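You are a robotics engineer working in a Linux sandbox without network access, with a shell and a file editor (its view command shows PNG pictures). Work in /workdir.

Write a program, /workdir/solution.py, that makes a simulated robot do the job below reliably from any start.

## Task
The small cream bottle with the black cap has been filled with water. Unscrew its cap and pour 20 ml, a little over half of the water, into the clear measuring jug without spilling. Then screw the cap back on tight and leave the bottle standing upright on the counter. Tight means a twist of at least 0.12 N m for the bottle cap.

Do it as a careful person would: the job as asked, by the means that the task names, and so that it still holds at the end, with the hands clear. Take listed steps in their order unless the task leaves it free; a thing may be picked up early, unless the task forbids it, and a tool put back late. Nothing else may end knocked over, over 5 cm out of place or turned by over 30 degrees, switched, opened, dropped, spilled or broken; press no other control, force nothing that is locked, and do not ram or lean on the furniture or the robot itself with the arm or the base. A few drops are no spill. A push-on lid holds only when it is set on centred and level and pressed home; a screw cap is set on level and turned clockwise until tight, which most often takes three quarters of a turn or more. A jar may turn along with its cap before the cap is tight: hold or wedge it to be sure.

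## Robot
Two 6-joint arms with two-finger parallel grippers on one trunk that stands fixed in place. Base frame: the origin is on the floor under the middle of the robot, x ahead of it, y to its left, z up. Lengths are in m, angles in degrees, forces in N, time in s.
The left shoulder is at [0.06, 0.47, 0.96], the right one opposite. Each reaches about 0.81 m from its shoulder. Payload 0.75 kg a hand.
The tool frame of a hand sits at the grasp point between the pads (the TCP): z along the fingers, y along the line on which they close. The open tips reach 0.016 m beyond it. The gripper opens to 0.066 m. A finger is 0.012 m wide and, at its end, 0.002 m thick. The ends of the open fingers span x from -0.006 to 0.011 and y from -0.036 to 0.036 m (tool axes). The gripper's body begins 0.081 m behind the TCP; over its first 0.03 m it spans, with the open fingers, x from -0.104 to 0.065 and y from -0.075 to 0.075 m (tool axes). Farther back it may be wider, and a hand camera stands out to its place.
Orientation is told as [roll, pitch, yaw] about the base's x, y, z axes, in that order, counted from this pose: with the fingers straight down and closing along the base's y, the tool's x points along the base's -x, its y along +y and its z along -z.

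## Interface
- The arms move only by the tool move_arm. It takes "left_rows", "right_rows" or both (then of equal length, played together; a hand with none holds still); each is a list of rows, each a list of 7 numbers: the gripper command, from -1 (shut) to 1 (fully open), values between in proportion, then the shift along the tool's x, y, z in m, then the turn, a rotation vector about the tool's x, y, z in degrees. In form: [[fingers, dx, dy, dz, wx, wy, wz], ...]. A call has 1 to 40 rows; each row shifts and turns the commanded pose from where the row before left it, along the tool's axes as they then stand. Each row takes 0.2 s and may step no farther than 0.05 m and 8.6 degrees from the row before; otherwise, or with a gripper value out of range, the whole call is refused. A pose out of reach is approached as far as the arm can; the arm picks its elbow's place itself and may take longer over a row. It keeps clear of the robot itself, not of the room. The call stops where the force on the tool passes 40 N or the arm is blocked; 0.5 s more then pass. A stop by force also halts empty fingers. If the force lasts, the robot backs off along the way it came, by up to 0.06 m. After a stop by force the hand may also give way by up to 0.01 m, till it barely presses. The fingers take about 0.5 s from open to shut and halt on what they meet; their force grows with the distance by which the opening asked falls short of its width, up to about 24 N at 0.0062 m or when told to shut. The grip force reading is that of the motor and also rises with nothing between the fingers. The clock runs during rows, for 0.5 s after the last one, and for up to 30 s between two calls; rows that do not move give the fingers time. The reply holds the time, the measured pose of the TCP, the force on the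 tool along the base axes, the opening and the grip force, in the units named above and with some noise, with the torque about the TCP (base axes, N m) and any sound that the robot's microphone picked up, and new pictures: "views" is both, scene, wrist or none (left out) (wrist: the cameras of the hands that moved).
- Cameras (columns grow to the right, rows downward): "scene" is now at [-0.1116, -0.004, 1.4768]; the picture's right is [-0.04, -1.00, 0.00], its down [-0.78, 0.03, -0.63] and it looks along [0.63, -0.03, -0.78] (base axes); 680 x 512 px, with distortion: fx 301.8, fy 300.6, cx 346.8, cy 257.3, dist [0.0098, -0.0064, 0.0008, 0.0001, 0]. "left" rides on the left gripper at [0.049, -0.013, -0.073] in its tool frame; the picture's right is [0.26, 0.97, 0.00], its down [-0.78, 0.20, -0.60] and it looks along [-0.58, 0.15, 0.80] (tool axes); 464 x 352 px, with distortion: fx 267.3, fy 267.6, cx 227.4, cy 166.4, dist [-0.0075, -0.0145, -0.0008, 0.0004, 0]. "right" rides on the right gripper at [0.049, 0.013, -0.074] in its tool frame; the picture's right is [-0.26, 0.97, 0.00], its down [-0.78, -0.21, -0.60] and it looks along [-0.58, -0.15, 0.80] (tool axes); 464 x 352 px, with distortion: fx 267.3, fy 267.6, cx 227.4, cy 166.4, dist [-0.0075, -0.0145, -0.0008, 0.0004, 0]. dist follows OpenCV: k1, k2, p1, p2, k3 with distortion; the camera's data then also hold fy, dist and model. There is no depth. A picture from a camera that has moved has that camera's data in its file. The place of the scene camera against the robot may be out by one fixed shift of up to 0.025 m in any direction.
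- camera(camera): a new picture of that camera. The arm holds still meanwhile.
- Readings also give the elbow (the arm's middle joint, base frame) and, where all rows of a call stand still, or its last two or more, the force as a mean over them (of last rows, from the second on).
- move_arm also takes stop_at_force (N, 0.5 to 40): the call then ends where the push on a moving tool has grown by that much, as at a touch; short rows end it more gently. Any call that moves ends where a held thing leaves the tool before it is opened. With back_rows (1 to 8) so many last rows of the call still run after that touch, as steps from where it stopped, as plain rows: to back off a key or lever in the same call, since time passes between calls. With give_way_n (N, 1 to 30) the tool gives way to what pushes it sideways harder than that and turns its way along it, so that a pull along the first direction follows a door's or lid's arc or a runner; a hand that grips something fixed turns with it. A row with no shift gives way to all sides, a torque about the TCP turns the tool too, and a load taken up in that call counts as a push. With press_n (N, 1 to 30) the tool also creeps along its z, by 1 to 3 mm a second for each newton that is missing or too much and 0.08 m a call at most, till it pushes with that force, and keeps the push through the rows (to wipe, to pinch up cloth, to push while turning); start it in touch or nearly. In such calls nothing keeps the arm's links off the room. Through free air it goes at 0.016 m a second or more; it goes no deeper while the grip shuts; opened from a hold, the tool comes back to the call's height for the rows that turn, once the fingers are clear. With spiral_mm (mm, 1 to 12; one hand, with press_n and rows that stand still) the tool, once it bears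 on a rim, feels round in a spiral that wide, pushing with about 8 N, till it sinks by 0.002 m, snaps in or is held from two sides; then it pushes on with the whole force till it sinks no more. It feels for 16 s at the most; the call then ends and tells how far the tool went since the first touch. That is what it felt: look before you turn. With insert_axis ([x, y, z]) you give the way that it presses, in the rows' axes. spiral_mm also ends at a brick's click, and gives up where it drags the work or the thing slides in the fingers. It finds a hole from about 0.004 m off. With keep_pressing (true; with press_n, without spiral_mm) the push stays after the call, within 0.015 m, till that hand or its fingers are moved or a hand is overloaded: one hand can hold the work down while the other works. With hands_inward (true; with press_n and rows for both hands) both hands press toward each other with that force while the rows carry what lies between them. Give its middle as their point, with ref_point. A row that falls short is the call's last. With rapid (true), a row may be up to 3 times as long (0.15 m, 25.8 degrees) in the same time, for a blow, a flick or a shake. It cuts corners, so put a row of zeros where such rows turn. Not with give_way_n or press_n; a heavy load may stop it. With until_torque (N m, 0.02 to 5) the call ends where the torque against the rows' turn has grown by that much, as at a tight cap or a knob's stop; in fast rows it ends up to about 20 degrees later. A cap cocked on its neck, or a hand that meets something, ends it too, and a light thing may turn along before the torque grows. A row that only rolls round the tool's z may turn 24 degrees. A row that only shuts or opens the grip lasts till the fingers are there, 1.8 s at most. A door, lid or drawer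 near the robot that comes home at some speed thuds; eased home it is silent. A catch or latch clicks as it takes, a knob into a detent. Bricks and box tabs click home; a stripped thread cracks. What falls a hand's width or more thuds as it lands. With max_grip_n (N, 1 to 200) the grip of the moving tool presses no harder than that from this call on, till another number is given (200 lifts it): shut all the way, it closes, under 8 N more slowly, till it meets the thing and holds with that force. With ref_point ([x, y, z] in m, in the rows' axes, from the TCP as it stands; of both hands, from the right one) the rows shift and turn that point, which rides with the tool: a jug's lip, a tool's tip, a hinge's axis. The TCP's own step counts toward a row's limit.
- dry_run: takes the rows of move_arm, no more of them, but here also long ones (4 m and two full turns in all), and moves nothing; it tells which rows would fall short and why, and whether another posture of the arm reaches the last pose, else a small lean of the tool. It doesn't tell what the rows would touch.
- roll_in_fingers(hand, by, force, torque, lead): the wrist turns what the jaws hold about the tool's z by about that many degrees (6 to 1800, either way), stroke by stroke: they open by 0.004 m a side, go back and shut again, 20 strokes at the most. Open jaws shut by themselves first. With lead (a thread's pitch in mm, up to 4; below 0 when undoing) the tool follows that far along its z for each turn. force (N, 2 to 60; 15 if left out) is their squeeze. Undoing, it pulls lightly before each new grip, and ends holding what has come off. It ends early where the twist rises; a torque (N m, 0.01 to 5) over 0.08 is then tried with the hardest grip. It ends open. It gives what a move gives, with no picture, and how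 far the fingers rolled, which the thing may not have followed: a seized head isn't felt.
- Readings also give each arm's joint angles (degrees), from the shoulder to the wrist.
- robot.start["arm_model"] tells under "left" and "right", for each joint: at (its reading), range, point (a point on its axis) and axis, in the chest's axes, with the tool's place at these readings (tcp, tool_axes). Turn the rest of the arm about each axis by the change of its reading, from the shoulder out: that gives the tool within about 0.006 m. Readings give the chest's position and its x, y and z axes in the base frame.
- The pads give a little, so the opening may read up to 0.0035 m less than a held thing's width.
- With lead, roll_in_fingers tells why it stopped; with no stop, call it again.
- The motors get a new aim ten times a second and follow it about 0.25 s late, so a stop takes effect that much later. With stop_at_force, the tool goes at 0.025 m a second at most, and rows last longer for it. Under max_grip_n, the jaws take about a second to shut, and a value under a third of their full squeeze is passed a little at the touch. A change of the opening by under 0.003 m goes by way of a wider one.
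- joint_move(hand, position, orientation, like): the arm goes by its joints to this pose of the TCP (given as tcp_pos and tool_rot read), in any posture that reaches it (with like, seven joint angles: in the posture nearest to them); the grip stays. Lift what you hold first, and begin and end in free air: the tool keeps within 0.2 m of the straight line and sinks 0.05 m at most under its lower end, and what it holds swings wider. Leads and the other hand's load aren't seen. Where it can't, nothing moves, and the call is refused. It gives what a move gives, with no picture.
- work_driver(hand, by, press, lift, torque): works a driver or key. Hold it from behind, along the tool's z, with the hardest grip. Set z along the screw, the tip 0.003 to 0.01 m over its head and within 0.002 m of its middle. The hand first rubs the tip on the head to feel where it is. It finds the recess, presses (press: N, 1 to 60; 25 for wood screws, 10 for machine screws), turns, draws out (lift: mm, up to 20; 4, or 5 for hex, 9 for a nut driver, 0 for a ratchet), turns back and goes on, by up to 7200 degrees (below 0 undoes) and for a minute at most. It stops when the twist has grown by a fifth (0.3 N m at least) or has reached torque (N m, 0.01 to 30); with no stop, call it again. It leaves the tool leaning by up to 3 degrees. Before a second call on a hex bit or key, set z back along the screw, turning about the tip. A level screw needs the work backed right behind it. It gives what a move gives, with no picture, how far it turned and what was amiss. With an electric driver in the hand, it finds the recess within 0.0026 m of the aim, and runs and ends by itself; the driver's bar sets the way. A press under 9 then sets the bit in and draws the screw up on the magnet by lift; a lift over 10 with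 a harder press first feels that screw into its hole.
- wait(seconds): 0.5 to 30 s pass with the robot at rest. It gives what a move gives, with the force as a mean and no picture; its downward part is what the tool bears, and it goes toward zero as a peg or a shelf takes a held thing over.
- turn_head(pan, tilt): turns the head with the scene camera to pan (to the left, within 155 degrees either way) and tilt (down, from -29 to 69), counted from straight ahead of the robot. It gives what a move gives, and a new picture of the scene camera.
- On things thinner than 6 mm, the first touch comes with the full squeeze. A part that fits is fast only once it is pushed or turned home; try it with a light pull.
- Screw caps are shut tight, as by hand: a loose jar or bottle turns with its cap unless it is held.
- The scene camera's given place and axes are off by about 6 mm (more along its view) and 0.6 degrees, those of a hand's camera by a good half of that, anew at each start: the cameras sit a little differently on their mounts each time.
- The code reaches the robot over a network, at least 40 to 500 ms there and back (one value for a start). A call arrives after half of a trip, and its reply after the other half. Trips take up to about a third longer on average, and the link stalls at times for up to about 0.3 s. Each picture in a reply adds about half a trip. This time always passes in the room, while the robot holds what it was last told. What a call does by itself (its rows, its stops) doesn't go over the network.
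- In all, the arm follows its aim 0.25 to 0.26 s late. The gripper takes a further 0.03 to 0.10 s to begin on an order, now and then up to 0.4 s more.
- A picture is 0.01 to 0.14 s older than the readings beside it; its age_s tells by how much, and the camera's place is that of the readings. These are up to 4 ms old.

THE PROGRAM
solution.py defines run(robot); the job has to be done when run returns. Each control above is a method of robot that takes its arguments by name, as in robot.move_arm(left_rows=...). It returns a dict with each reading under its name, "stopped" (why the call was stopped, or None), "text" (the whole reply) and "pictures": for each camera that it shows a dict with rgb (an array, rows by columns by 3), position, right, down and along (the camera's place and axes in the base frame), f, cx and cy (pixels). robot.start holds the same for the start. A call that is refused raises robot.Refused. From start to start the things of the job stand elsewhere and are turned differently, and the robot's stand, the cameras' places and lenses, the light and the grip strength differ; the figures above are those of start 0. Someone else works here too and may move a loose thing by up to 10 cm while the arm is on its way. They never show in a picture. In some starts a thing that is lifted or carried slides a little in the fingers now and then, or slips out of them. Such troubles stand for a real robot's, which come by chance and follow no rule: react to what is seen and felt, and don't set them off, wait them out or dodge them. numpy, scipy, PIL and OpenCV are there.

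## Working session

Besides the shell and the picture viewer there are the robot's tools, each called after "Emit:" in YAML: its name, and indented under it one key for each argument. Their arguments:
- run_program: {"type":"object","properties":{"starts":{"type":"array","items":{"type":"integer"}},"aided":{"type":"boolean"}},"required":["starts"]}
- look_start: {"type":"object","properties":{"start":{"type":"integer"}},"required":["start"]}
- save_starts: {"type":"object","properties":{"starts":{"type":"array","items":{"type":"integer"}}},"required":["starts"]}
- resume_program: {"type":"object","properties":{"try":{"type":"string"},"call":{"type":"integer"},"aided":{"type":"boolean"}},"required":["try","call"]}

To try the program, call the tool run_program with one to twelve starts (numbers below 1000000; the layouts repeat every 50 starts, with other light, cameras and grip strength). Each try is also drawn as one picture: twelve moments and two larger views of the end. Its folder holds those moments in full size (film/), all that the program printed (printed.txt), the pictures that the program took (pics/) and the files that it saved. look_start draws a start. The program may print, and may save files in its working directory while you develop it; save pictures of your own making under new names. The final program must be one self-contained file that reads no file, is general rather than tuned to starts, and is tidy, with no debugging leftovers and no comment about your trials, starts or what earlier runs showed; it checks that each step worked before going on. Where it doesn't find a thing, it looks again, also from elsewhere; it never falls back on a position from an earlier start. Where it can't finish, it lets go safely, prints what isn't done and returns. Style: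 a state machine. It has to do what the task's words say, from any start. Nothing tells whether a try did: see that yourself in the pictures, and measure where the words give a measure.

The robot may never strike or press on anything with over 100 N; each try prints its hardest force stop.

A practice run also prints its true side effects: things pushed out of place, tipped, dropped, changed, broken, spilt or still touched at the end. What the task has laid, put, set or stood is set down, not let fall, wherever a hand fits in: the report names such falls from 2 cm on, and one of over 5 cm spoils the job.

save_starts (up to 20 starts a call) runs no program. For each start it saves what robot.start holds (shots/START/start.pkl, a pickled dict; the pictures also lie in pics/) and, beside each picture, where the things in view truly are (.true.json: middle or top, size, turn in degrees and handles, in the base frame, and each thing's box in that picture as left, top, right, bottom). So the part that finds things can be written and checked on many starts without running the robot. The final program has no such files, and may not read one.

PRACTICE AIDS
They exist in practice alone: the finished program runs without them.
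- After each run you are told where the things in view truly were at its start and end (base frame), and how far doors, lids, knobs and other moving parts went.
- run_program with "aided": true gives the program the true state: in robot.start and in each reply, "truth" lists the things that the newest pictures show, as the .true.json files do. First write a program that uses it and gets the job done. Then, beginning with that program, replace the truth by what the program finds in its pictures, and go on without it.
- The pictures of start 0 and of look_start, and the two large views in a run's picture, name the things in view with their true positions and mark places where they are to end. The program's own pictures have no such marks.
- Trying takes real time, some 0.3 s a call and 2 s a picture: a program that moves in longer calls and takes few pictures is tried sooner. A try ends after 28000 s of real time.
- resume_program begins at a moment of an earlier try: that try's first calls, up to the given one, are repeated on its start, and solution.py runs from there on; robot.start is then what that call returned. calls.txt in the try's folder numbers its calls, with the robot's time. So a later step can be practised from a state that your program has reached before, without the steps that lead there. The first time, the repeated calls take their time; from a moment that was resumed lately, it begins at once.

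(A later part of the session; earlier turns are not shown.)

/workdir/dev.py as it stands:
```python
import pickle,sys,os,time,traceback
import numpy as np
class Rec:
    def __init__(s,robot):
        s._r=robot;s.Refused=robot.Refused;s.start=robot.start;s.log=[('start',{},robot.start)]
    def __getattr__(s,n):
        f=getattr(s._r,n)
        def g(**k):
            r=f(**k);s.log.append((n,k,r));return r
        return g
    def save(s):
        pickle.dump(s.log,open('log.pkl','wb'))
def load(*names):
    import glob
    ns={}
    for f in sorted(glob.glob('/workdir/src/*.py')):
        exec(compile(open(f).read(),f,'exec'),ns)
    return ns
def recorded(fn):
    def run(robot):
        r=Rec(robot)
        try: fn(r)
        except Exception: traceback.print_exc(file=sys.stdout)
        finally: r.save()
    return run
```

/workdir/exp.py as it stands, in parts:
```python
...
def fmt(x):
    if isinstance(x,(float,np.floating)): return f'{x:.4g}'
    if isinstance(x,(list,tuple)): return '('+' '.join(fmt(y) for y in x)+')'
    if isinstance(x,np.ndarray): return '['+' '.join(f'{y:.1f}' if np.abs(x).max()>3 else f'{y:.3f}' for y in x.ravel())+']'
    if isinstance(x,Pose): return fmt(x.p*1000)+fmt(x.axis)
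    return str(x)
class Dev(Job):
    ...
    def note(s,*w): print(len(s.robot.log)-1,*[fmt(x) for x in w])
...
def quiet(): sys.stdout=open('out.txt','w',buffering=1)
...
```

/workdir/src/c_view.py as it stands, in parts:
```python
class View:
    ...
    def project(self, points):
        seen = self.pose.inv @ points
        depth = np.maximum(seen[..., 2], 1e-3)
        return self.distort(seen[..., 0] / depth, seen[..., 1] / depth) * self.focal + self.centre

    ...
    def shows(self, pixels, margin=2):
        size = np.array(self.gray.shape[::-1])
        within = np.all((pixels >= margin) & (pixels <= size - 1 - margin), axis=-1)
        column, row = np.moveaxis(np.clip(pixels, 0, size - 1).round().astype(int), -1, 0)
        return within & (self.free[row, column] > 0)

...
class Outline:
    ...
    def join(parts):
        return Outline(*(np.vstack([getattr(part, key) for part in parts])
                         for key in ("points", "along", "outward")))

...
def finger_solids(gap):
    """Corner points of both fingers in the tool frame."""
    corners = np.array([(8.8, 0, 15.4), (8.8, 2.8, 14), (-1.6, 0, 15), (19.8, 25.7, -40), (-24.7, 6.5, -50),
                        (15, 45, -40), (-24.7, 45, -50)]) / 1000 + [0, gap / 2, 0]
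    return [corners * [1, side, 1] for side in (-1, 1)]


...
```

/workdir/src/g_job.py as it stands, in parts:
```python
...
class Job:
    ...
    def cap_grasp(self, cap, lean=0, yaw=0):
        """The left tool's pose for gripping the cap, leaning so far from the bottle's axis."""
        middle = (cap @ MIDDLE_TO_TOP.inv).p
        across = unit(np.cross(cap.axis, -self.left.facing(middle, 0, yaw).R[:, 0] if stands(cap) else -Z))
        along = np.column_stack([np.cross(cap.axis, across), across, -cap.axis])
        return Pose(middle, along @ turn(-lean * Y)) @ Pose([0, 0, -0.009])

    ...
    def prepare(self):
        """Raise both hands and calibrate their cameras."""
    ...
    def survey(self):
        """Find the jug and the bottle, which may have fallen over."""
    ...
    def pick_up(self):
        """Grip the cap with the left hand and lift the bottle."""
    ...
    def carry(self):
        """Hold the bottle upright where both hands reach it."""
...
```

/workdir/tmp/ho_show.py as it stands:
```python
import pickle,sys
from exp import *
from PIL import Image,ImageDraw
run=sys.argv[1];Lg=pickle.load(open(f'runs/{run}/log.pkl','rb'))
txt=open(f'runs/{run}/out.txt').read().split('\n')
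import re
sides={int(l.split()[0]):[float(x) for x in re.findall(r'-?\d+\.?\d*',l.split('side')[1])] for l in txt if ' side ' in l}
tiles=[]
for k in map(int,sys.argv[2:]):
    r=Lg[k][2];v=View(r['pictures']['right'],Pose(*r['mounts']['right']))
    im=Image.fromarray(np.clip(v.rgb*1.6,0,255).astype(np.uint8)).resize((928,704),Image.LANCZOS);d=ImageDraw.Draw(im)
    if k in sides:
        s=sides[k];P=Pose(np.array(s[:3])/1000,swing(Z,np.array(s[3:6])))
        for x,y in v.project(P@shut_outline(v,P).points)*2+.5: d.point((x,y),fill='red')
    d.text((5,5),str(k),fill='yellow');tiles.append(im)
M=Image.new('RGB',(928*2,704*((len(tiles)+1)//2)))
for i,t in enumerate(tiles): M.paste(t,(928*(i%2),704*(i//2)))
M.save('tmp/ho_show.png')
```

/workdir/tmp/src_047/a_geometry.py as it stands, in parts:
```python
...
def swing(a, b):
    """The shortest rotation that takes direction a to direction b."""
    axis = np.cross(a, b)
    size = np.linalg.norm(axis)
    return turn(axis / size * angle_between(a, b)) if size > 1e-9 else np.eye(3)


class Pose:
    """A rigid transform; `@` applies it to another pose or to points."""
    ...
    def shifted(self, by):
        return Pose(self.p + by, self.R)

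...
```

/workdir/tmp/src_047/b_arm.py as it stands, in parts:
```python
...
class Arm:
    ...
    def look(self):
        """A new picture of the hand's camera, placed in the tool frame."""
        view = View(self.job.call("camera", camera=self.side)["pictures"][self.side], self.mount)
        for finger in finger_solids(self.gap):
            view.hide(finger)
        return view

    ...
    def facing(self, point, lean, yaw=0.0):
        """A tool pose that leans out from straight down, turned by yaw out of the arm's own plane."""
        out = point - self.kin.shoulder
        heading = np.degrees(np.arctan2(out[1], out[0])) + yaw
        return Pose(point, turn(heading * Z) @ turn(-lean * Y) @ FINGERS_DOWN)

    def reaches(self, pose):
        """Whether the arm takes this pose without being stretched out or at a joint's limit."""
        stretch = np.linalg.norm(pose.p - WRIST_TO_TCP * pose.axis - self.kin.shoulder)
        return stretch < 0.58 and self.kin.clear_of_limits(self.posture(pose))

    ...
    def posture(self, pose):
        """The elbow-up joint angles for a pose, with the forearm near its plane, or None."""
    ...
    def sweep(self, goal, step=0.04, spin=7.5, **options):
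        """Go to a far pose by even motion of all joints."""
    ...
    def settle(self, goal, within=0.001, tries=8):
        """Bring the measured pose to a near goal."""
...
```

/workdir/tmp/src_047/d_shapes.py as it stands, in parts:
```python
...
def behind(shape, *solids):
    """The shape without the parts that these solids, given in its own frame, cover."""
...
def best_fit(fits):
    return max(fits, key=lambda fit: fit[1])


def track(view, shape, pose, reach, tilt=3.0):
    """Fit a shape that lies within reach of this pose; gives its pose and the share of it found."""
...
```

View /workdir/tmp/ho_show.png

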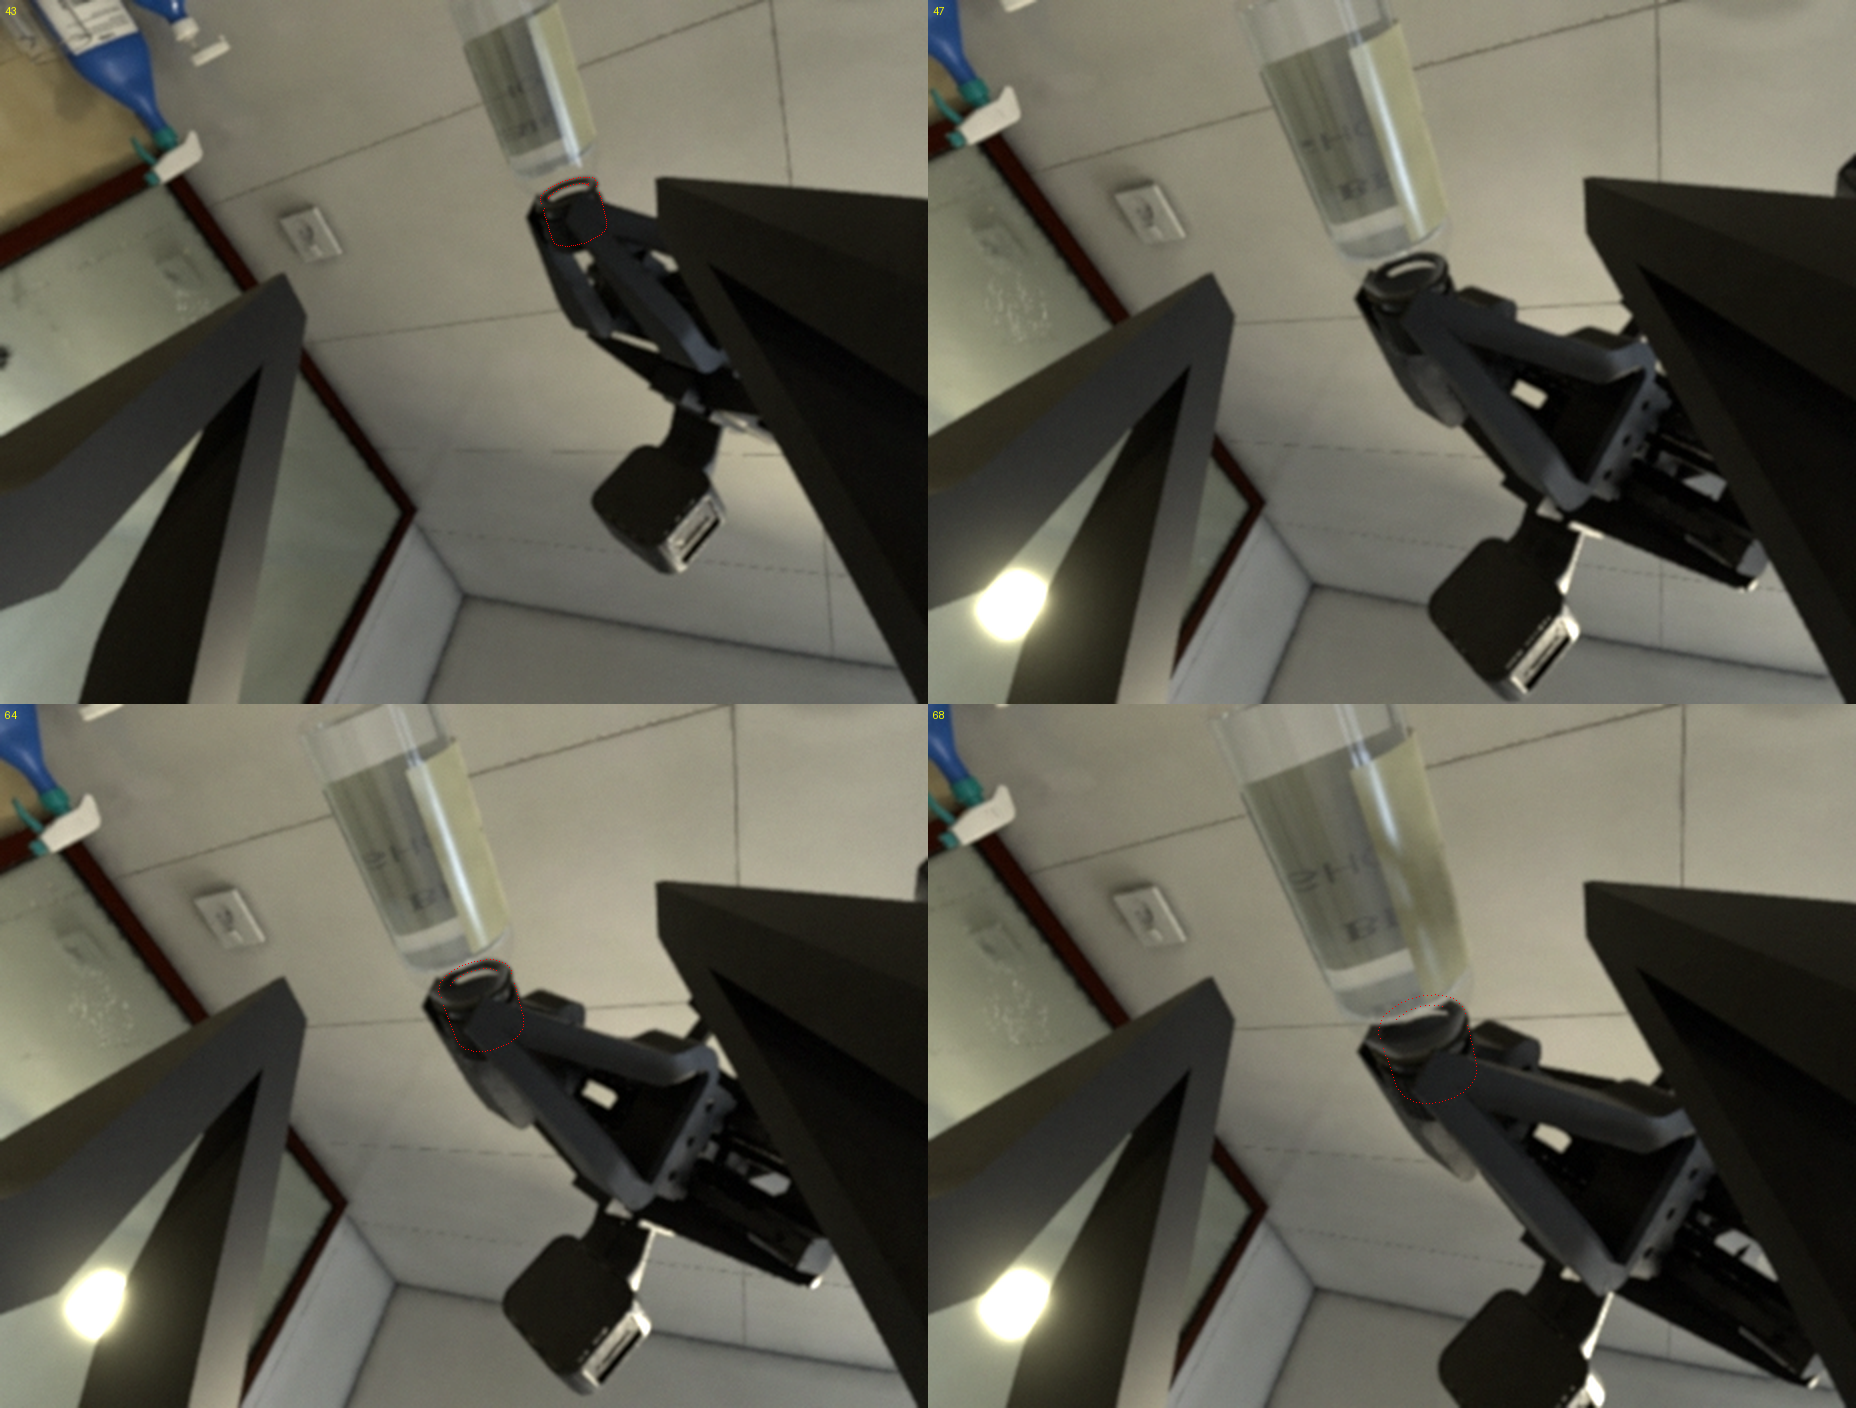

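```bash
cd /workdir && cat > tmp/yaws.py <<'E'
import pickle
from exp import *
import dev
Lg=pickle.load(open('runs/050_start155/log.pkl','rb'))
class R: start=Lg[0][2]; log=[]
j=Dev(R())
for dx,dy in ((0,0),(0.03,-0.03),(0.05,-0.06),(0.08,-0.03)):
  print(dx,dy)
  for lean in (0,20,30,40,50,65):
    s=''
    for yaw in (0,-15,-30,-40,-50,-60):
        g=j.cap_grasp(Pose(HAND_OVER+[dx,dy,0]),lean,yaw);q=j.left.posture(g)
        s+=f' | {yaw}: '+('none' if q is None else ('ok ' if j.left.reaches(g) else 'lim ')+' '.join(f'{x:.0f}' for x in q))
    print(lean,s)
print(j.left.kin.limits.T)
E
./py tmp/yaws.py; grep -h "style" runs/0[345]*/out.txt | awk '{print $3,$4}' | sort | uniq -c
```

```text
0 0
0  | 0: ok 52 2 74 -0 103 -0 | -15: ok 52 2 74 -0 103 -15 | -30: ok 52 2 74 -0 103 -30 | -40: ok 52 2 74 -0 103 -40 | -50: ok 52 2 74 -0 103 -50 | -60: ok 52 2 74 -0 103 -60
20  | 0: ok 52 -12 93 -0 79 -0 | -15: ok 48 -11 92 6 80 -19 | -30: ok 45 -10 91 12 83 -37 | -40: ok 43 -8 89 15 86 -48 | -50: ok 42 -6 87 17 89 -59 | -60: ok 41 -4 85 19 93 -69
30  | 0: ok 52 -19 102 -0 67 -0 | -15: ok 46 -18 101 11 69 -22 | -30: ok 41 -15 99 20 74 -43 | -40: ok 38 -13 96 24 78 -55 | -50: ok 37 -10 93 27 83 -65 | -60: ok 36 -6 90 29 89 -75
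40  | 0: ok 52 -25 111 0 54 -0 | -15: ok 43 -23 110 18 57 -28 | -30: ok 37 -19 107 30 66 -51 | -40: ok 33 -16 104 35 72 -63 | -50: ok 31 -12 100 38 79 -73 | -60: ok 30 -8 95 40 86 -82
50  | 0: ok 52 -30 119 0 40 -0 | -15: ok 41 -28 118 28 46 -38 | -30: ok 32 -23 114 43 59 -62 | -40: ok 29 -18 111 47 68 -74 | -50: ok 27 -13 106 49 77 -82 | -60: ok 26 -8 101 50 85 -89
65  | 0: ok 52 -35 132 0 19 -0 | -15: ok 37 -32 130 55 34 -64 | -30: ok 26 -25 125 66 55 -84 | -40: ok 23 -20 121 67 67 -91 | -50: ok 21 -14 115 67 77 -97 | -60: ok 20 -7 109 65 86 -101
0.03 -0.03
0  | 0: ok 51 11 62 -0 106 -0 | -15: ok 51 11 62 -0 106 -15 | -30: ok 51 11 62 -0 106 -30 | -40: ok 51 11 62 -0 106 -40 | -50: ok 51 11 62 -0 106 -50 | -60: ok 51 11 62 -0 106 -60
20  | 0: ok 51 -4 84 -0 80 -0 | -15: ok 48 -3 84 6 81 -18 | -30: ok 45 -2 82 12 84 -36 | -40: ok 44 -0 80 15 87 -47 | -50: ok 42 2 77 17 90 -57 | -60: ok 42 4 75 19 94 -67
30  | 0: ok 51 -11 94 -0 66 -0 | -15: ok 46 -10 94 11 68 -22 | -30: ok 42 -7 91 19 73 -41 | -40: ok 39 -5 88 24 78 -53 | -50: ok 38 -2 85 27 83 -63 | -60: ok 37 1 81 29 89 -73
40  | 0: ok 51 -17 104 0 53 -0 | -15: ok 44 -15 103 17 56 -27 | -30: ok 38 -12 100 29 64 -49 | -40: ok 35 -8 96 34 71 -61 | -50: ok 33 -5 92 37 78 -71 | -60: ok 32 -0 87 39 85 -79
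50  | 0: ok 51 -21 113 0 38 -0 | -15: ok 42 -20 112 27 44 -36 | -30: ok 34 -15 108 42 56 -61 | -40: ok 31 -11 104 47 66 -72 | -50: ok 29 -6 99 49 75 -80 | -60: ok 28 -1 93 50 84 -87
65  | 0: ok 51 -26 126 0 16 -0 | -15: ok 39 -24 124 56 30 -65 | -30: ok 30 -18 119 67 50 -84 | -40: ok 26 -12 114 68 63 -90 | -50: ok 24 -7 108 67 74 -95 | -60: ok 23 -1 101 66 84 -99
0.05 -0.06
0  | 0: ok 51 20 49 -0 111 -0 | -15: ok 51 20 49 -0 111 -15 | -30: ok 51 20 49 -0 111 -30 | -40: ok 51 20 49 -0 111 -40 | -50: ok 51 20 49 -0 111 -50 | -60: ok 51 20 49 -0 111 -60
20  | 0: ok 51 3 76 -0 81 -0 | -15: ok 49 4 75 6 82 -18 | -30: ok 46 5 73 11 85 -35 | -40: ok 45 7 71 14 88 -45 | -50: ok 44 9 68 17 92 -56 | -60: ok 43 12 64 19 96 -65
30  | 0: ok 51 -4 87 -0 67 -0 | -15: ok 47 -3 86 10 69 -21 | -30: ok 43 -0 83 19 74 -40 | -40: ok 41 2 80 23 79 -51 | -50: ok 39 5 76 26 84 -61 | -60: ok 38 9 72 29 90 -71
40  | 0: ok 51 -10 98 -0 52 -0 | -15: ok 45 -9 96 16 55 -26 | -30: ok 40 -5 93 28 64 -48 | -40: ok 37 -2 89 34 70 -59 | -50: ok 35 2 84 37 78 -69 | -60: ok 34 6 79 39 86 -77
50  | 0: ok 51 -15 107 0 37 -0 | -15: ok 43 -13 106 26 43 -35 | -30: ok 37 -9 101 41 55 -59 | -40: ok 34 -5 97 46 64 -70 | -50: ok 32 0 91 48 74 -78 | -60: ok 31 5 85 50 83 -84
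65  | 0: ok 51 -19 120 0 14 -0 | -15: ok 41 -17 118 57 28 -65 | -30: ok 33 -11 113 67 48 -83 | -40: ok 29 -6 108 67 60 -89 | -50: ok 27 -1 101 67 72 -93 | -60: ok 26 5 94 66 82 -96
0.08 -0.03
0  | 0: ok 46 20 50 -0 110 -0 | -15: ok 46 20 50 -0 110 -15 | -30: ok 46 20 50 -0 110 -30 | -40: ok 46 20 50 -0 110 -40 | -50: ok 46 20 50 -0 110 -50 | -60: ok 46 20 50 -0 110 -60
20  | 0: ok 46 2 77 -0 81 -0 | -15: ok 43 3 76 6 82 -18 | -30: ok 41 5 74 11 85 -35 | -40: ok 39 7 71 14 88 -46 | -50: ok 38 9 69 17 92 -56 | -60: ok 37 11 65 19 96 -66
30  | 0: ok 46 -4 88 -0 67 -0 | -15: ok 41 -4 87 10 69 -21 | -30: ok 37 -1 84 19 74 -40 | -40: ok 35 2 81 23 79 -51 | -50: ok 34 5 77 26 84 -62 | -60: ok 33 8 72 29 90 -71
40  | 0: ok 46 -10 98 -0 52 -0 | -15: ok 40 -9 97 17 55 -26 | -30: ok 34 -6 93 29 64 -48 | -40: ok 32 -2 89 34 70 -60 | -50: ok 30 2 85 37 78 -69 | -60: ok 29 6 79 39 86 -77
50  | 0: ok 46 -15 108 0 37 -0 | -15: ok 38 -14 106 26 43 -35 | -30: ok 31 -9 102 41 55 -59 | -40: ok 28 -5 97 46 64 -70 | -50: ok 26 -0 92 49 74 -78 | -60: ok 25 5 86 50 83 -85
65  | 0: ok 46 -20 121 0 14 -0 | -15: ok 35 -18 119 57 28 -65 | -30: ok 27 -12 113 67 48 -83 | -40: ok 23 -7 108 67 60 -89 | -50: ok 21 -1 102 67 72 -93 | -60: ok 20 5 94 66 82 -97
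[[-175. -104.    2. -175. -105. -175.]
 [ 175.   70.  178.  175.  126.  175.]]
      1 (0 -40)
     68 (0 0)
      1 (0 60)
      1 (20 -40)
     12 (20 0)
      1 (30 -40)
      2 (30 0)
     10 (50 0)
     21 (65 0)
      1 (86 0)
      7 (90 0)
```

```bash
cd /workdir && cat > solution.py <<'E'
import sys;sys.path.insert(0,'/workdir')
import exp,dev
from exp import *
class T(Dev):
    def choose_style(s,cap):
        if s.found is None: return Dev.choose_style(s,cap)
        return (s.force,0)
@dev.recorded
def run(robot):
    exp.quiet()
    j=T(robot); j.prepare(); j.survey()
    x=j.found.p[1]
    j.force=30 if x<0.05 else 50 if x<0.15 else 65
    print('lean',j.force)
    j.pick_up(); j.carry()
    left,right=j.left,j.right; ltr=Pose()
    bottle=lambda: ltr@left.pose@j.cap_in_hand
    def body_grasp(back):
        plain = right.facing(bottle() @ BODY_GRIP, 90)
        return Pose(plain.p, swing(Z, bottle().axis) @ plain.R) @ Pose([0, 0, -back])
    shape = behind(shut_outline, BODY, *(j.cap_in_hand.inv @ finger for finger in finger_solids(left.gap)))
    right.sweep(body_grasp(0.12))
    for yaw in (0,-25,-50,-70):
        goal=j.cap_grasp(Pose(HAND_OVER),j.lean,yaw); left.sweep(goal,0.025); left.settle(goal,0.003)
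        for back,reach,asides in ((0.12,0.04,(-0.05,0,0.05)),(0.085,0.008,(0,)),(0.055,0.004,(0,))):
            right.go(body_grasp(back),0.003)
            view, guess = right.look(), right.pose.inv @ bottle()
            pose, share = best_fit(track(view, shape, guess.shifted(aside * Y), reach, 4) for aside in asides)
            n=view.shows(view.project(pose@shape(view,pose).points)).sum()
            if share>0.55: ltr = right.pose @ pose @ (left.pose @ j.cap_in_hand).inv
            j.note('side',pose,share); print('  yaw',yaw,'n',n,'moved',fmt((pose.p-guess.p)*1000))
        right.go(body_grasp(0.12),0.003)
E
```

```text
(no output)
```

Emit:
run_program:
  starts: [155,160,127]
  aided: true

```text
start 155: the program ran to its end; ended at 165 s after 102 calls; force stops 0; side effects: gel is still touched; gel/cap is still touched; picture: runs/051_start155/film.png
truly, at the start (base frame, m): shower gel bottle middle [0.496, 0.012, 0.845], turned -160.0 degrees; measuring jug middle [0.509, -0.359, 0.872], turned 88.0 degrees; bottle cap middle [0.496, 0.012, 0.886], turned -160.0 degrees
truly, at the end (base frame, m): shower gel bottle middle [0.289, 0.187, 1.079], turned 126.0 degrees; measuring jug middle [0.509, -0.359, 0.872], turned 88.0 degrees; bottle cap middle [0.288, 0.187, 1.12], turned 126.0 degrees

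start 160: the program ran to its end; ended at 172 s after 102 calls; force stops 0; side effects: gel is still touched; gel/cap is still touched; picture: runs/051_start160/film.png
truly, at the start (base frame, m): shower gel bottle middle [0.531, 0.101, 0.845], turned 20.0 degrees; measuring jug middle [0.421, -0.288, 0.872], turned -143.0 degrees; bottle cap middle [0.531, 0.101, 0.886], turned 20.0 degrees
truly, at the end (base frame, m): shower gel bottle middle [0.286, 0.193, 1.073], turned -61.0 degrees; measuring jug middle [0.421, -0.288, 0.872], turned -143.0 degrees; bottle cap middle [0.286, 0.19, 1.114], turned -61.0 degrees
truly, parts that move: basin stopper slides from 0 (shut) to 13 (open) mm: 13 at the start, 13 to 13 on the way, 13 at the end

start 127: the program ran to its end; ended at 153 s after 99 calls; force stops 0; side effects: gel/cap is still touched; picture: runs/051_start127/film.png
truly, at the start (base frame, m): shower gel bottle middle [0.504, 0.249, 0.845], turned 142.0 degrees; measuring jug middle [0.419, -0.157, 0.872], turned 24.0 degrees; bottle cap middle [0.504, 0.249, 0.886], turned 142.0 degrees
truly, at the end (base frame, m): shower gel bottle middle [0.289, 0.188, 1.085], turned 48.0 degrees; measuring jug middle [0.419, -0.157, 0.872], turned 24.0 degrees; bottle cap middle [0.287, 0.188, 1.126], turned 48.0 degrees
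```

```bash
cd /workdir && for d in runs/051*; do echo $d; grep -A40 "^lean" $d/out.txt | grep "lean\|side\|yaw\|Error\|Setback" | paste -sd' ' | sed 's/ \([0-9]* side\)/\n\1/g'; done
```

```text
runs/051_start127
lean 65
39 side [-69.0 13.2 112.5][-0.999 0.036 -0.009] 1   yaw 0 n 25 moved [-15.8 14.6 -7.2]
43 side [-50.6 -0.9 79.6][-1.000 0.020 -0.014] 1   yaw 0 n 25 moved [3.7 0.1 -5.0]
47 side [-51.0 -0.4 55.9][-1.000 0.002 -0.002] 1   yaw 0 n 25 moved [0.664 -0.441 0.592]
55 side [-49.8 -8.0 146.9][-0.999 0.036 -0.037] 0.7273   yaw -25 n 21 moved [1.7 -8.9 24.9]
59 side [-54.1 0.0 83.5][-1.000 -0.010 0.008] 0.25   yaw -25 n 28 moved [-0.749 -1.403 -1.326]
63 side [-53.7 -1.9 52.9][-1.000 0.000 -0.011] 0.2432   yaw -25 n 37 moved [-0.0 -3.2 -0.5]
73 side [-67.0 48.5 118.3][-1.000 0.004 -0.004] 0.6087   yaw -50 n 46 moved [-17.9 45.2 -2.8]
77 side [-58.0 9.1 95.6][-1.000 0.007 -0.013] 0.3973   yaw -50 n 53 moved [-5.0 9.2 11.1]
81 side [-51.4 -2.6 57.6][-1.000 0.001 0.002] 0.2432   yaw -50 n 37 moved [0.321 -0.664 2.248]
88 side [-44.7 -13.5 133.3][-0.995 -0.085 -0.046] 0.5303   yaw -70 n 66 moved [11.2 -14.3 13.0]
92 side [-64.1 -0.0 96.9][-0.997 0.014 -0.070] 0.3571   yaw -70 n 57 moved [-10.2 1.9 13.4]
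96 side [-45.9 -1.9 59.6][-1.000 -0.018 -0.015] 0.26   yaw -70 n 49 moved [7.1 0.9 4.3]
runs/051_start155
lean 30
40 side [-61.8 35.2 139.2][-0.996 0.079 -0.039] 0.9545   yaw 0 n 15 moved [-11.3 36.6 20.2]
44 side [-51.2 -4.4 76.3][-0.998 0.034 -0.045] 0.6364   yaw 0 n 14 moved [-0.4 -6.4 -8.2]
48 side [-51.1 0.7 54.7][-1.000 -0.005 0.002] 0   yaw 0 n 6 moved [0.000 0.000 0.000]
57 side [-46.5 5.6 119.0][-1.000 0.004 -0.028] 0.7778   yaw -25 n 45 moved [5.5 5.9 -2.0]
61 side [-53.1 1.3 83.3][-1.000 0.017 0.011] 0.5455   yaw -25 n 19 moved [-0.864 -1.169 -1.082]
65 side [-55.3 -2.7 52.6][-1.000 0.016 0.009] 0.3182   yaw -25 n 14 moved [-1.4 -3.5 -2.7]
75 side [-45.4 4.6 110.8][-1.000 0.002 -0.022] 0.9104   yaw -50 n 67 moved [4.0 2.9 -9.6]
79 side [-45.1 -2.8 96.0][-0.998 0.025 -0.060] 0.3824   yaw -50 n 68 moved [6.0 -2.9 11.2]
83 side [-57.9 -1.2 51.7][-1.000 0.001 -0.003] 0.12   yaw -50 n 25 moved [-3.9 -0.6 -3.0]
91 side [-60.6 30.0 59.9][-1.000 0.024 -0.017] 0.5909   yaw -70 n 21 moved [-6.4 30.8 -60.4]
95 side [-56.7 -2.5 91.0][-1.000 0.029 -0.005] 0.4857   yaw -70 n 35 moved [-3.4 -1.5 5.5]
99 side [-55.0 9.0 55.7][-0.999 0.024 -0.037] 0.6296   yaw -70 n 26 moved [-2.1 7.9 0.0]
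runs/051_start160
lean 50
41 side [-90.2 -80.7 111.1][-0.999 0.022 0.029] 0.7826   yaw 0 n 23 moved [-40.5 -83.5 -9.9]
45 side [-46.4 9.6 83.6][-1.000 -0.004 -0.003] 0   yaw 0 n 25 moved [8.0 9.9 -1.1]
49 side [-53.5 3.4 56.0][-1.000 0.007 -0.003] 0   yaw 0 n 29 moved [1.3 4.5 1.8]
55 side [-29.3 -30.1 118.6][-0.999 -0.024 -0.036] 0.6364   yaw -25 n 22 moved [25.6 -30.3 -3.3]
59 side [-48.3 2.0 80.0][-1.000 -0.000 0.006] 0   yaw -25 n 7 moved [4.2 1.7 -5.3]
63 side [-55.4 5.9 53.6][-1.000 -0.004 -0.003] 0   yaw -25 n 9 moved [-1.7 3.7 -0.4]
71 side [-46.6 80.3 137.6][-1.000 -0.001 -0.027] 0.3333   yaw -50 n 69 moved [8.4 82.6 18.2]
75 side [-54.8 8.5 94.4][-1.000 -0.007 -0.002] 0.1875   yaw -50 n 32 moved [-1.3 9.5 9.9]
79 side [-53.6 -2.9 54.2][-1.000 0.006 0.001] 0   yaw -50 n 15 moved [0.3 -4.1 -0.6]
91 side [-56.2 49.0 115.0][-1.000 0.005 0.012] 0.5556   yaw -70 n 29 moved [-6.3 50.5 -5.9]
95 side [-49.0 8.7 81.2][-1.000 -0.005 -0.000] 0.4146   yaw -70 n 41 moved [5.1 9.8 -3.6]
99 side [-48.2 -1.1 59.7][-1.000 -0.022 -0.018] 0.1351   yaw -70 n 37 moved [7.2 -0.2 4.9]
```

```bash
cd /workdir && ./py tmp/ho_show.py 051_start160 41 45 55 71 && cp tmp/ho_show.png tmp/ho_a.png && ./py tmp/ho_show.py 051_start155 57 61 75 79 && cp tmp/ho_show.png tmp/ho_b.png && ./py tmp/ho_show.py 051_start127 39 43 47 55
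```

```text
(no output)
```

View /workdir/tmp/ho_a.png

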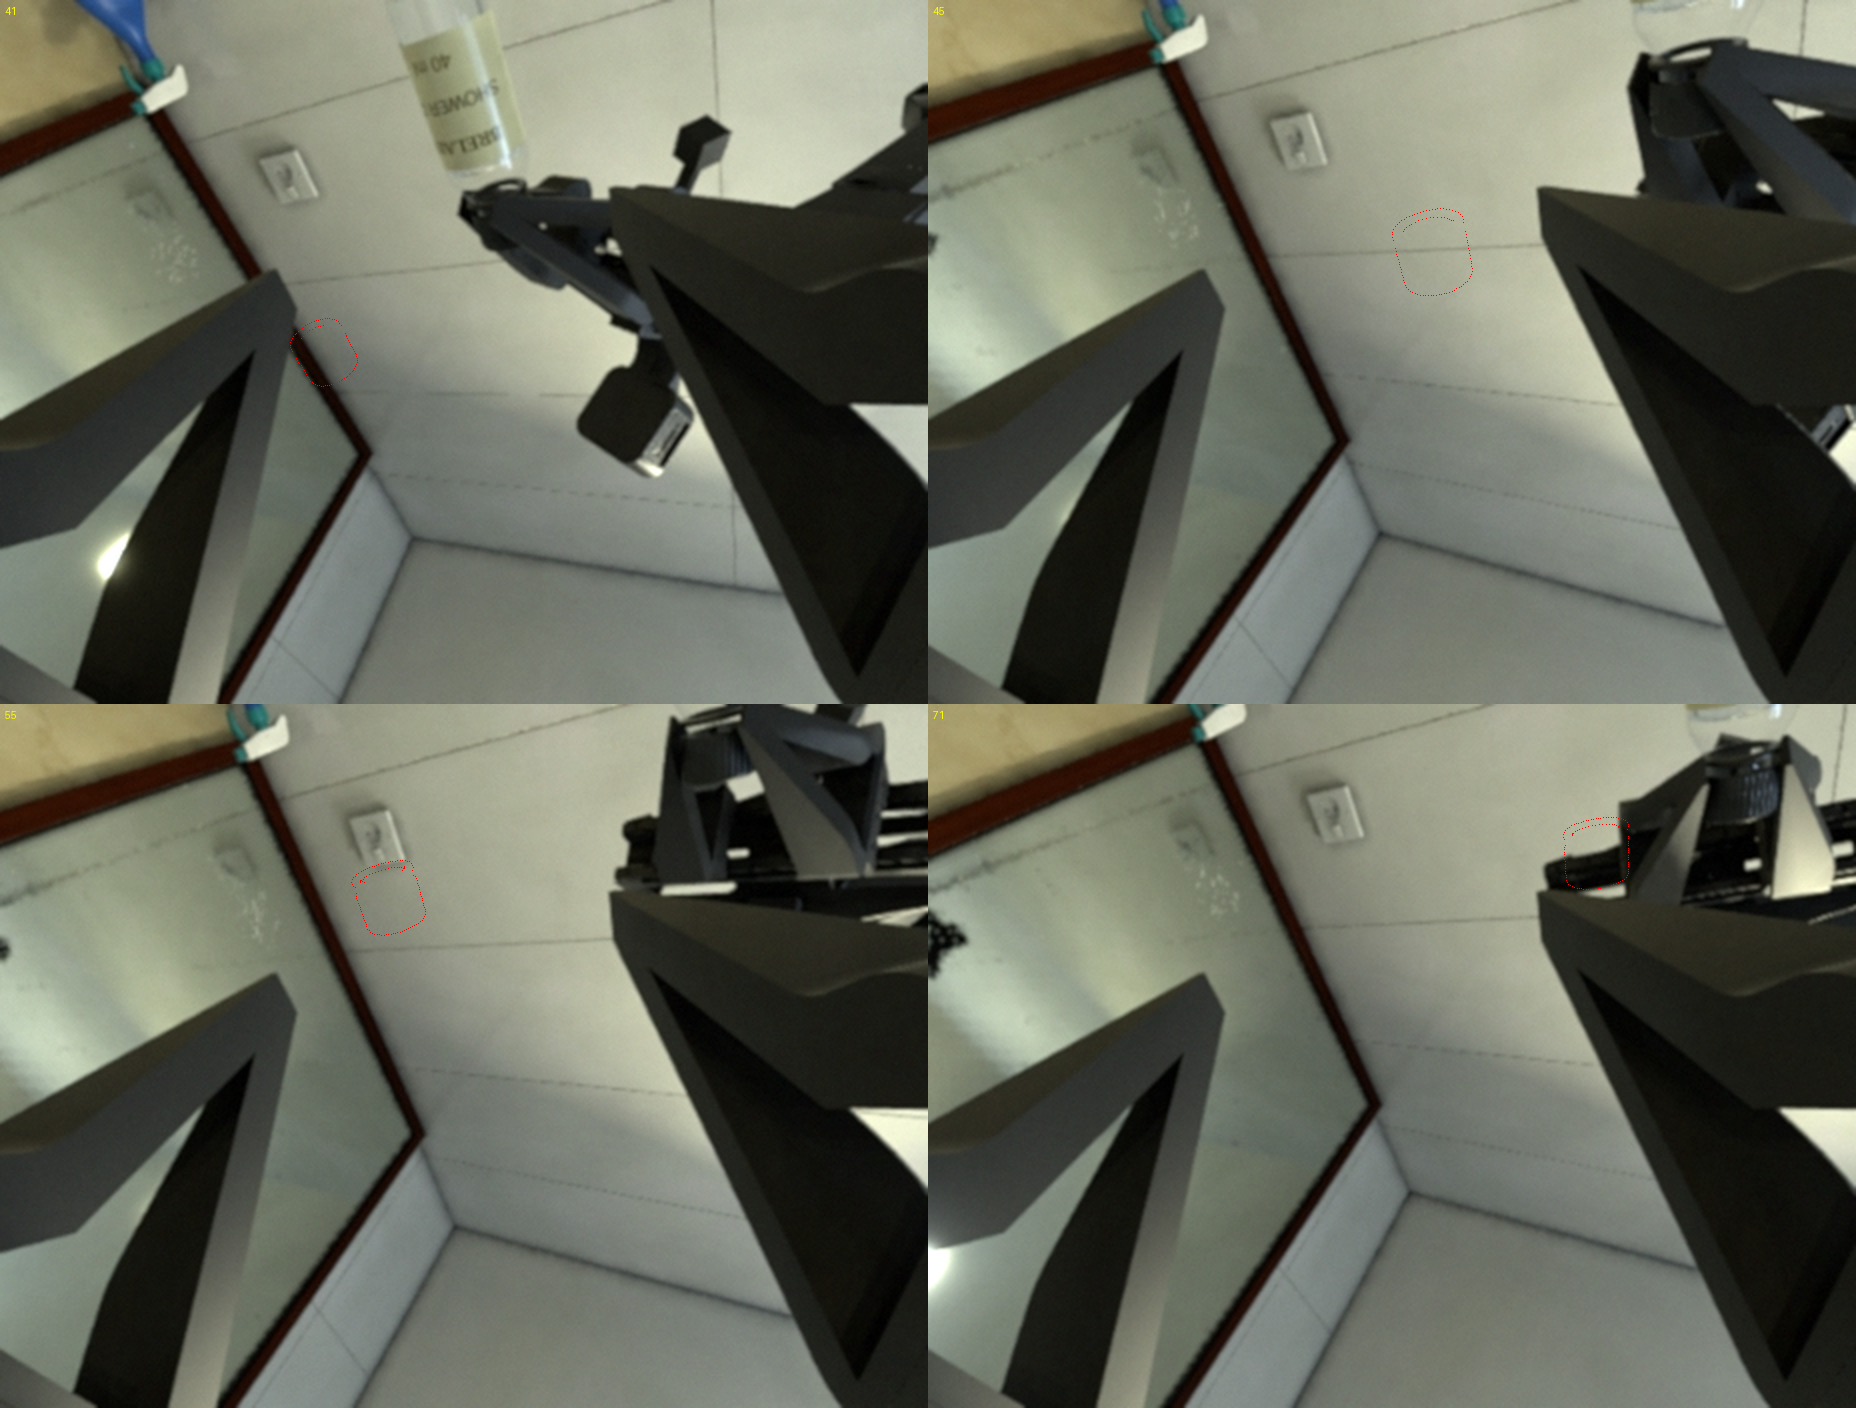

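View /workdir/tmp/ho_b.png

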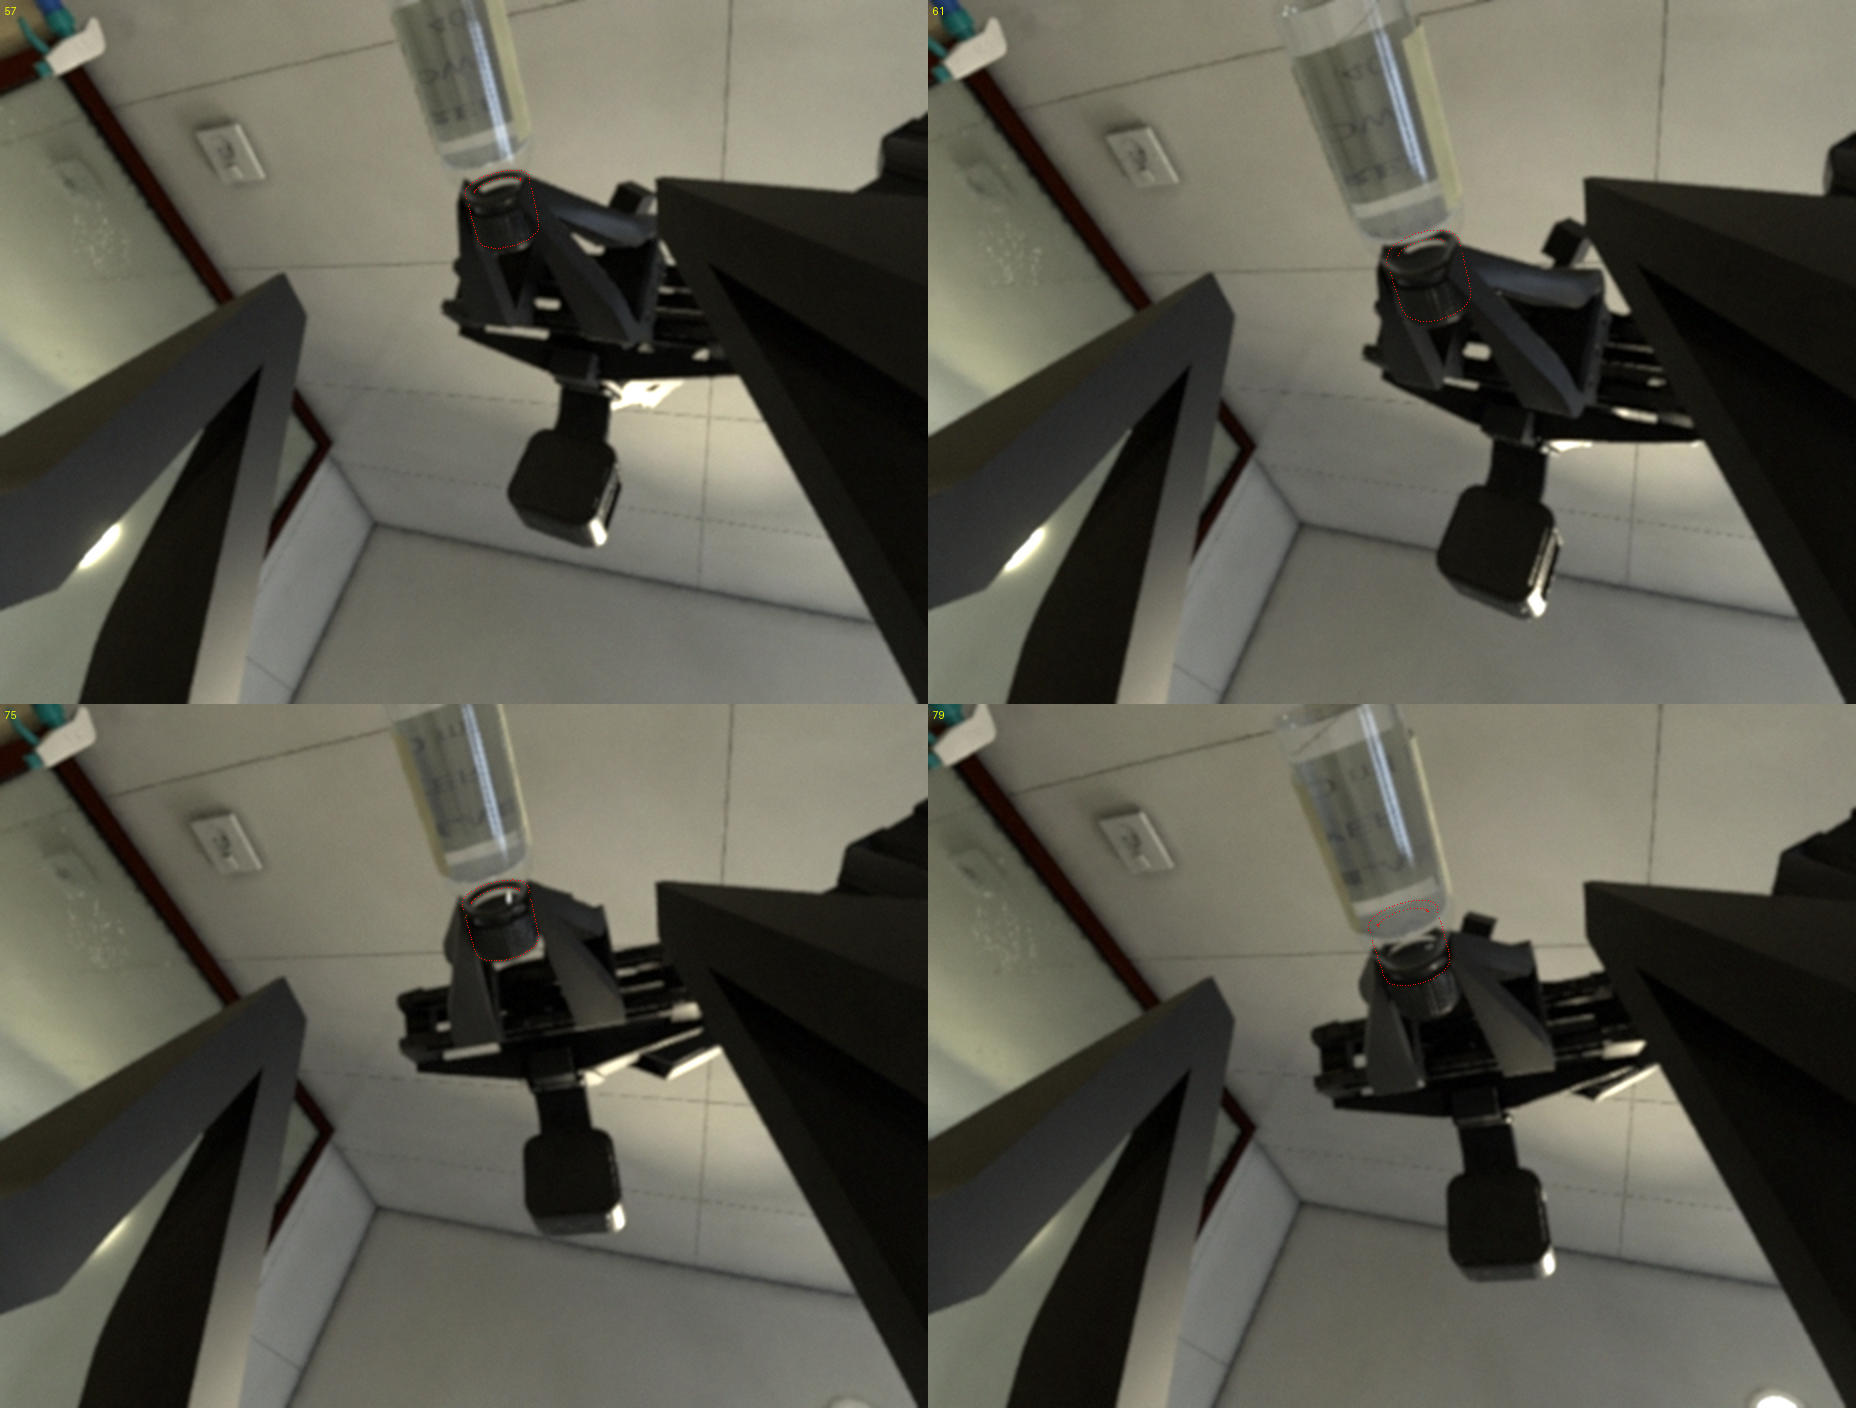

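```bash
cd /workdir && grep -n "def choose_spot" -A16 src/g_job.py; grep -n "def carry" -A14 src/g_job.py; grep -n "def withdraw" -A6 src/g_job.py; grep -n "def recover" -A34 src/g_job.py; cat knock.py; cat > tmp/sh0.py <<'E'
import pickle,numpy as np
D=pickle.load(open('tmp/ho.pkl','rb'))
print(np.sort([[lk['seen'][6] for lk in o['looks']] for o in D if o['lean']==0],axis=0)[:6])
E
./py tmp/sh0.py
```

```text
198:    def choose_spot(self):
199-        """A bare place on the counter, clear of the jug, as near as can be to where the bottle was found."""
200-        self.see_jug(HEAD_POSES[:2])
201-        view = self.scene(*HEAD_POSES[0])
202-        counter = counter_colour(view)
203-
204-        def drawback(foot):
205-            bare = bare_share(view, foot + circles([(10, 0), (30, 0), (50, 0)], 16), counter)
206-            crowded = max(0, 0.2 - np.linalg.norm(foot - self.jug))
207-            return np.linalg.norm((foot - self.found.p)[:2]) + (1 - bare) + 5 * crowded
208-
209-        for foot in sorted(grid((0.12, 0.015), (0.16, 0.02), (0, 1)) + [0.39, 0.18, COUNTER], key=drawback):
210-            if self.left.reaches(self.cap_grasp(Pose(foot + (BOTTLE_HEIGHT + 0.08) * Z), self.lean)):
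211-                return foot
212-        raise Setback("there is no place for the bottle")
213-
214-    # Motions that several states share
324:    def carry(self):
325-        """Hold the bottle upright where both hands reach it."""
326-        goal = self.cap_grasp(Pose(HAND_OVER), self.lean, 0 if self.lean > 25 else SIDE_BY_SIDE)
327-        self.rise()
328-        self.left.sweep(goal, 0.025)
329-        self.left.settle(goal, 0.003)
330-        self.see_held_cap()
331-        if angle_between((self.left.pose @ self.cap_in_hand).axis, Z) > 10:
332-            raise Setback("the bottle hangs askew")
333-        return "hand_over"
334-
335-    def hand_over(self):
336-        """Take the body with the right hand, so that its camera looks through the gap in the label."""
337-        left, right = self.left, self.right
338-        # The two arms' readings disagree by centimetres, mostly sideways; each new try looks from elsewhere.
555:    def withdraw(self):
556-        self.rise()
557-        self.left.sweep(self.left.raised)
558-        self.scene(0, 50)  # dev
559-        return "done"
560-
561-    def give_up_cap(self):
574:    def recover(self):
575-        """Clear the hands that hold nothing, and choose how to go on from what the others hold."""
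576-        left, right = self.left, self.right
577-        self.call("wait", seconds=1)
578-        self.scene(0, 50)  # dev
579-        self.say(f"recover {left.holds} {right.holds}")
580-        if self.closure == "open":
581-            right.roll_to(0, 5)
582-            left.back_off(0.03)
583-            ways = [way for way, possible in (("go_to_jug", right.holds and not self.pour_done),
584-                                              ("come_back", right.holds and left.holds),
585-                                              ("give_up_cap", True)) if possible]
586-        elif right.holds:
587-            self.let_go(left, 0.04)
588-            ways = {"shut": ["regrip", "take_back"], "loose": ["unscrew", "tighten"],
589-                    "tight": ["take_back"], "bare": ["come_back"]}[self.closure]
590-        else:
591-            if np.linalg.norm(right.pose.p - right.parking.p) > 0.05:
592-                self.let_go(right, 0.08)
593-                right.sweep(right.parking)
594-            if left.holds:
595-                ways = ["put_down"] if self.closure == "bare" else ["carry", "put_down"]
596-            else:
597-                self.let_go(left, 0.04)
598-                self.rise()
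599-                left.sweep(left.raised)
600-                ways = [] if self.closure == "bare" else ["survey"]
601-        way = next((way for way in ways if self.tries[way] < TRIES), "done")
602-        self.tries[way] += 1
603-        return way
604-
605-    def report(self):
606-        undone = [what for what, done in (("pouring 20 ml", self.pour_done),
607-                                          ("screwing the cap on tight", self.closure == "tight"),
608-                                          ("standing the bottle on the counter", self.standing)) if not done]
import sys;sys.path.insert(0,'/workdir')
import exp,dev
from exp import *
def knock(j,seed):
    """dev: push the bottle over in a random direction, away from the sink and the edge"""
    h=j.left;rng=np.random.default_rng(seed)
    j.prepare();j.survey()
    cap=j.found;style=j.choose_style(cap)
    for k in range(200):
        a=rng.uniform(0,6.283);d=np.array([np.cos(a),np.sin(a),0]);e=cap.p+.13*d
        if .3<e[0]<.5 and e[1]<.42 and np.linalg.norm((e-j.jug)[:2])>.13: break
    g=j.cap_grasp(Pose(cap.p-.035*d),*style)
    h.sweep(g.shifted(.06*Z));h.fingers(0.001);h.go(g,.003)
    h.line(h.aim.shifted(.075*d),.006);h.line(h.aim.shifted(.06*Z),.01);j.call('wait',seconds=4)
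    h.fingers(.05);j.rise();h.sweep(h.raised)
class Stop(Exception): pass
class Short(Dev):
    def unscrew(s): s.say('STOPPED HERE',True);s.right.look();s.scene(0,50);return 'done'
@dev.recorded
def run(robot):
    exp.quiet()
    j=Short(robot);knock(j,int(abs(robot.start['left_tcp_pos'][0]*1e4)+robot.start['pictures']['scene']['f']*100))
    NS['Job']=lambda r:j
    NS['run'](robot)
[[0.8909 0.8148 0.6923]
 [0.9167 0.8571 0.7407]
 [0.9298 0.875  0.7692]
 [0.9362 0.8929 0.8077]
 [0.9362 0.9143 0.8148]
 [0.9375 0.9268 0.9032]]
```

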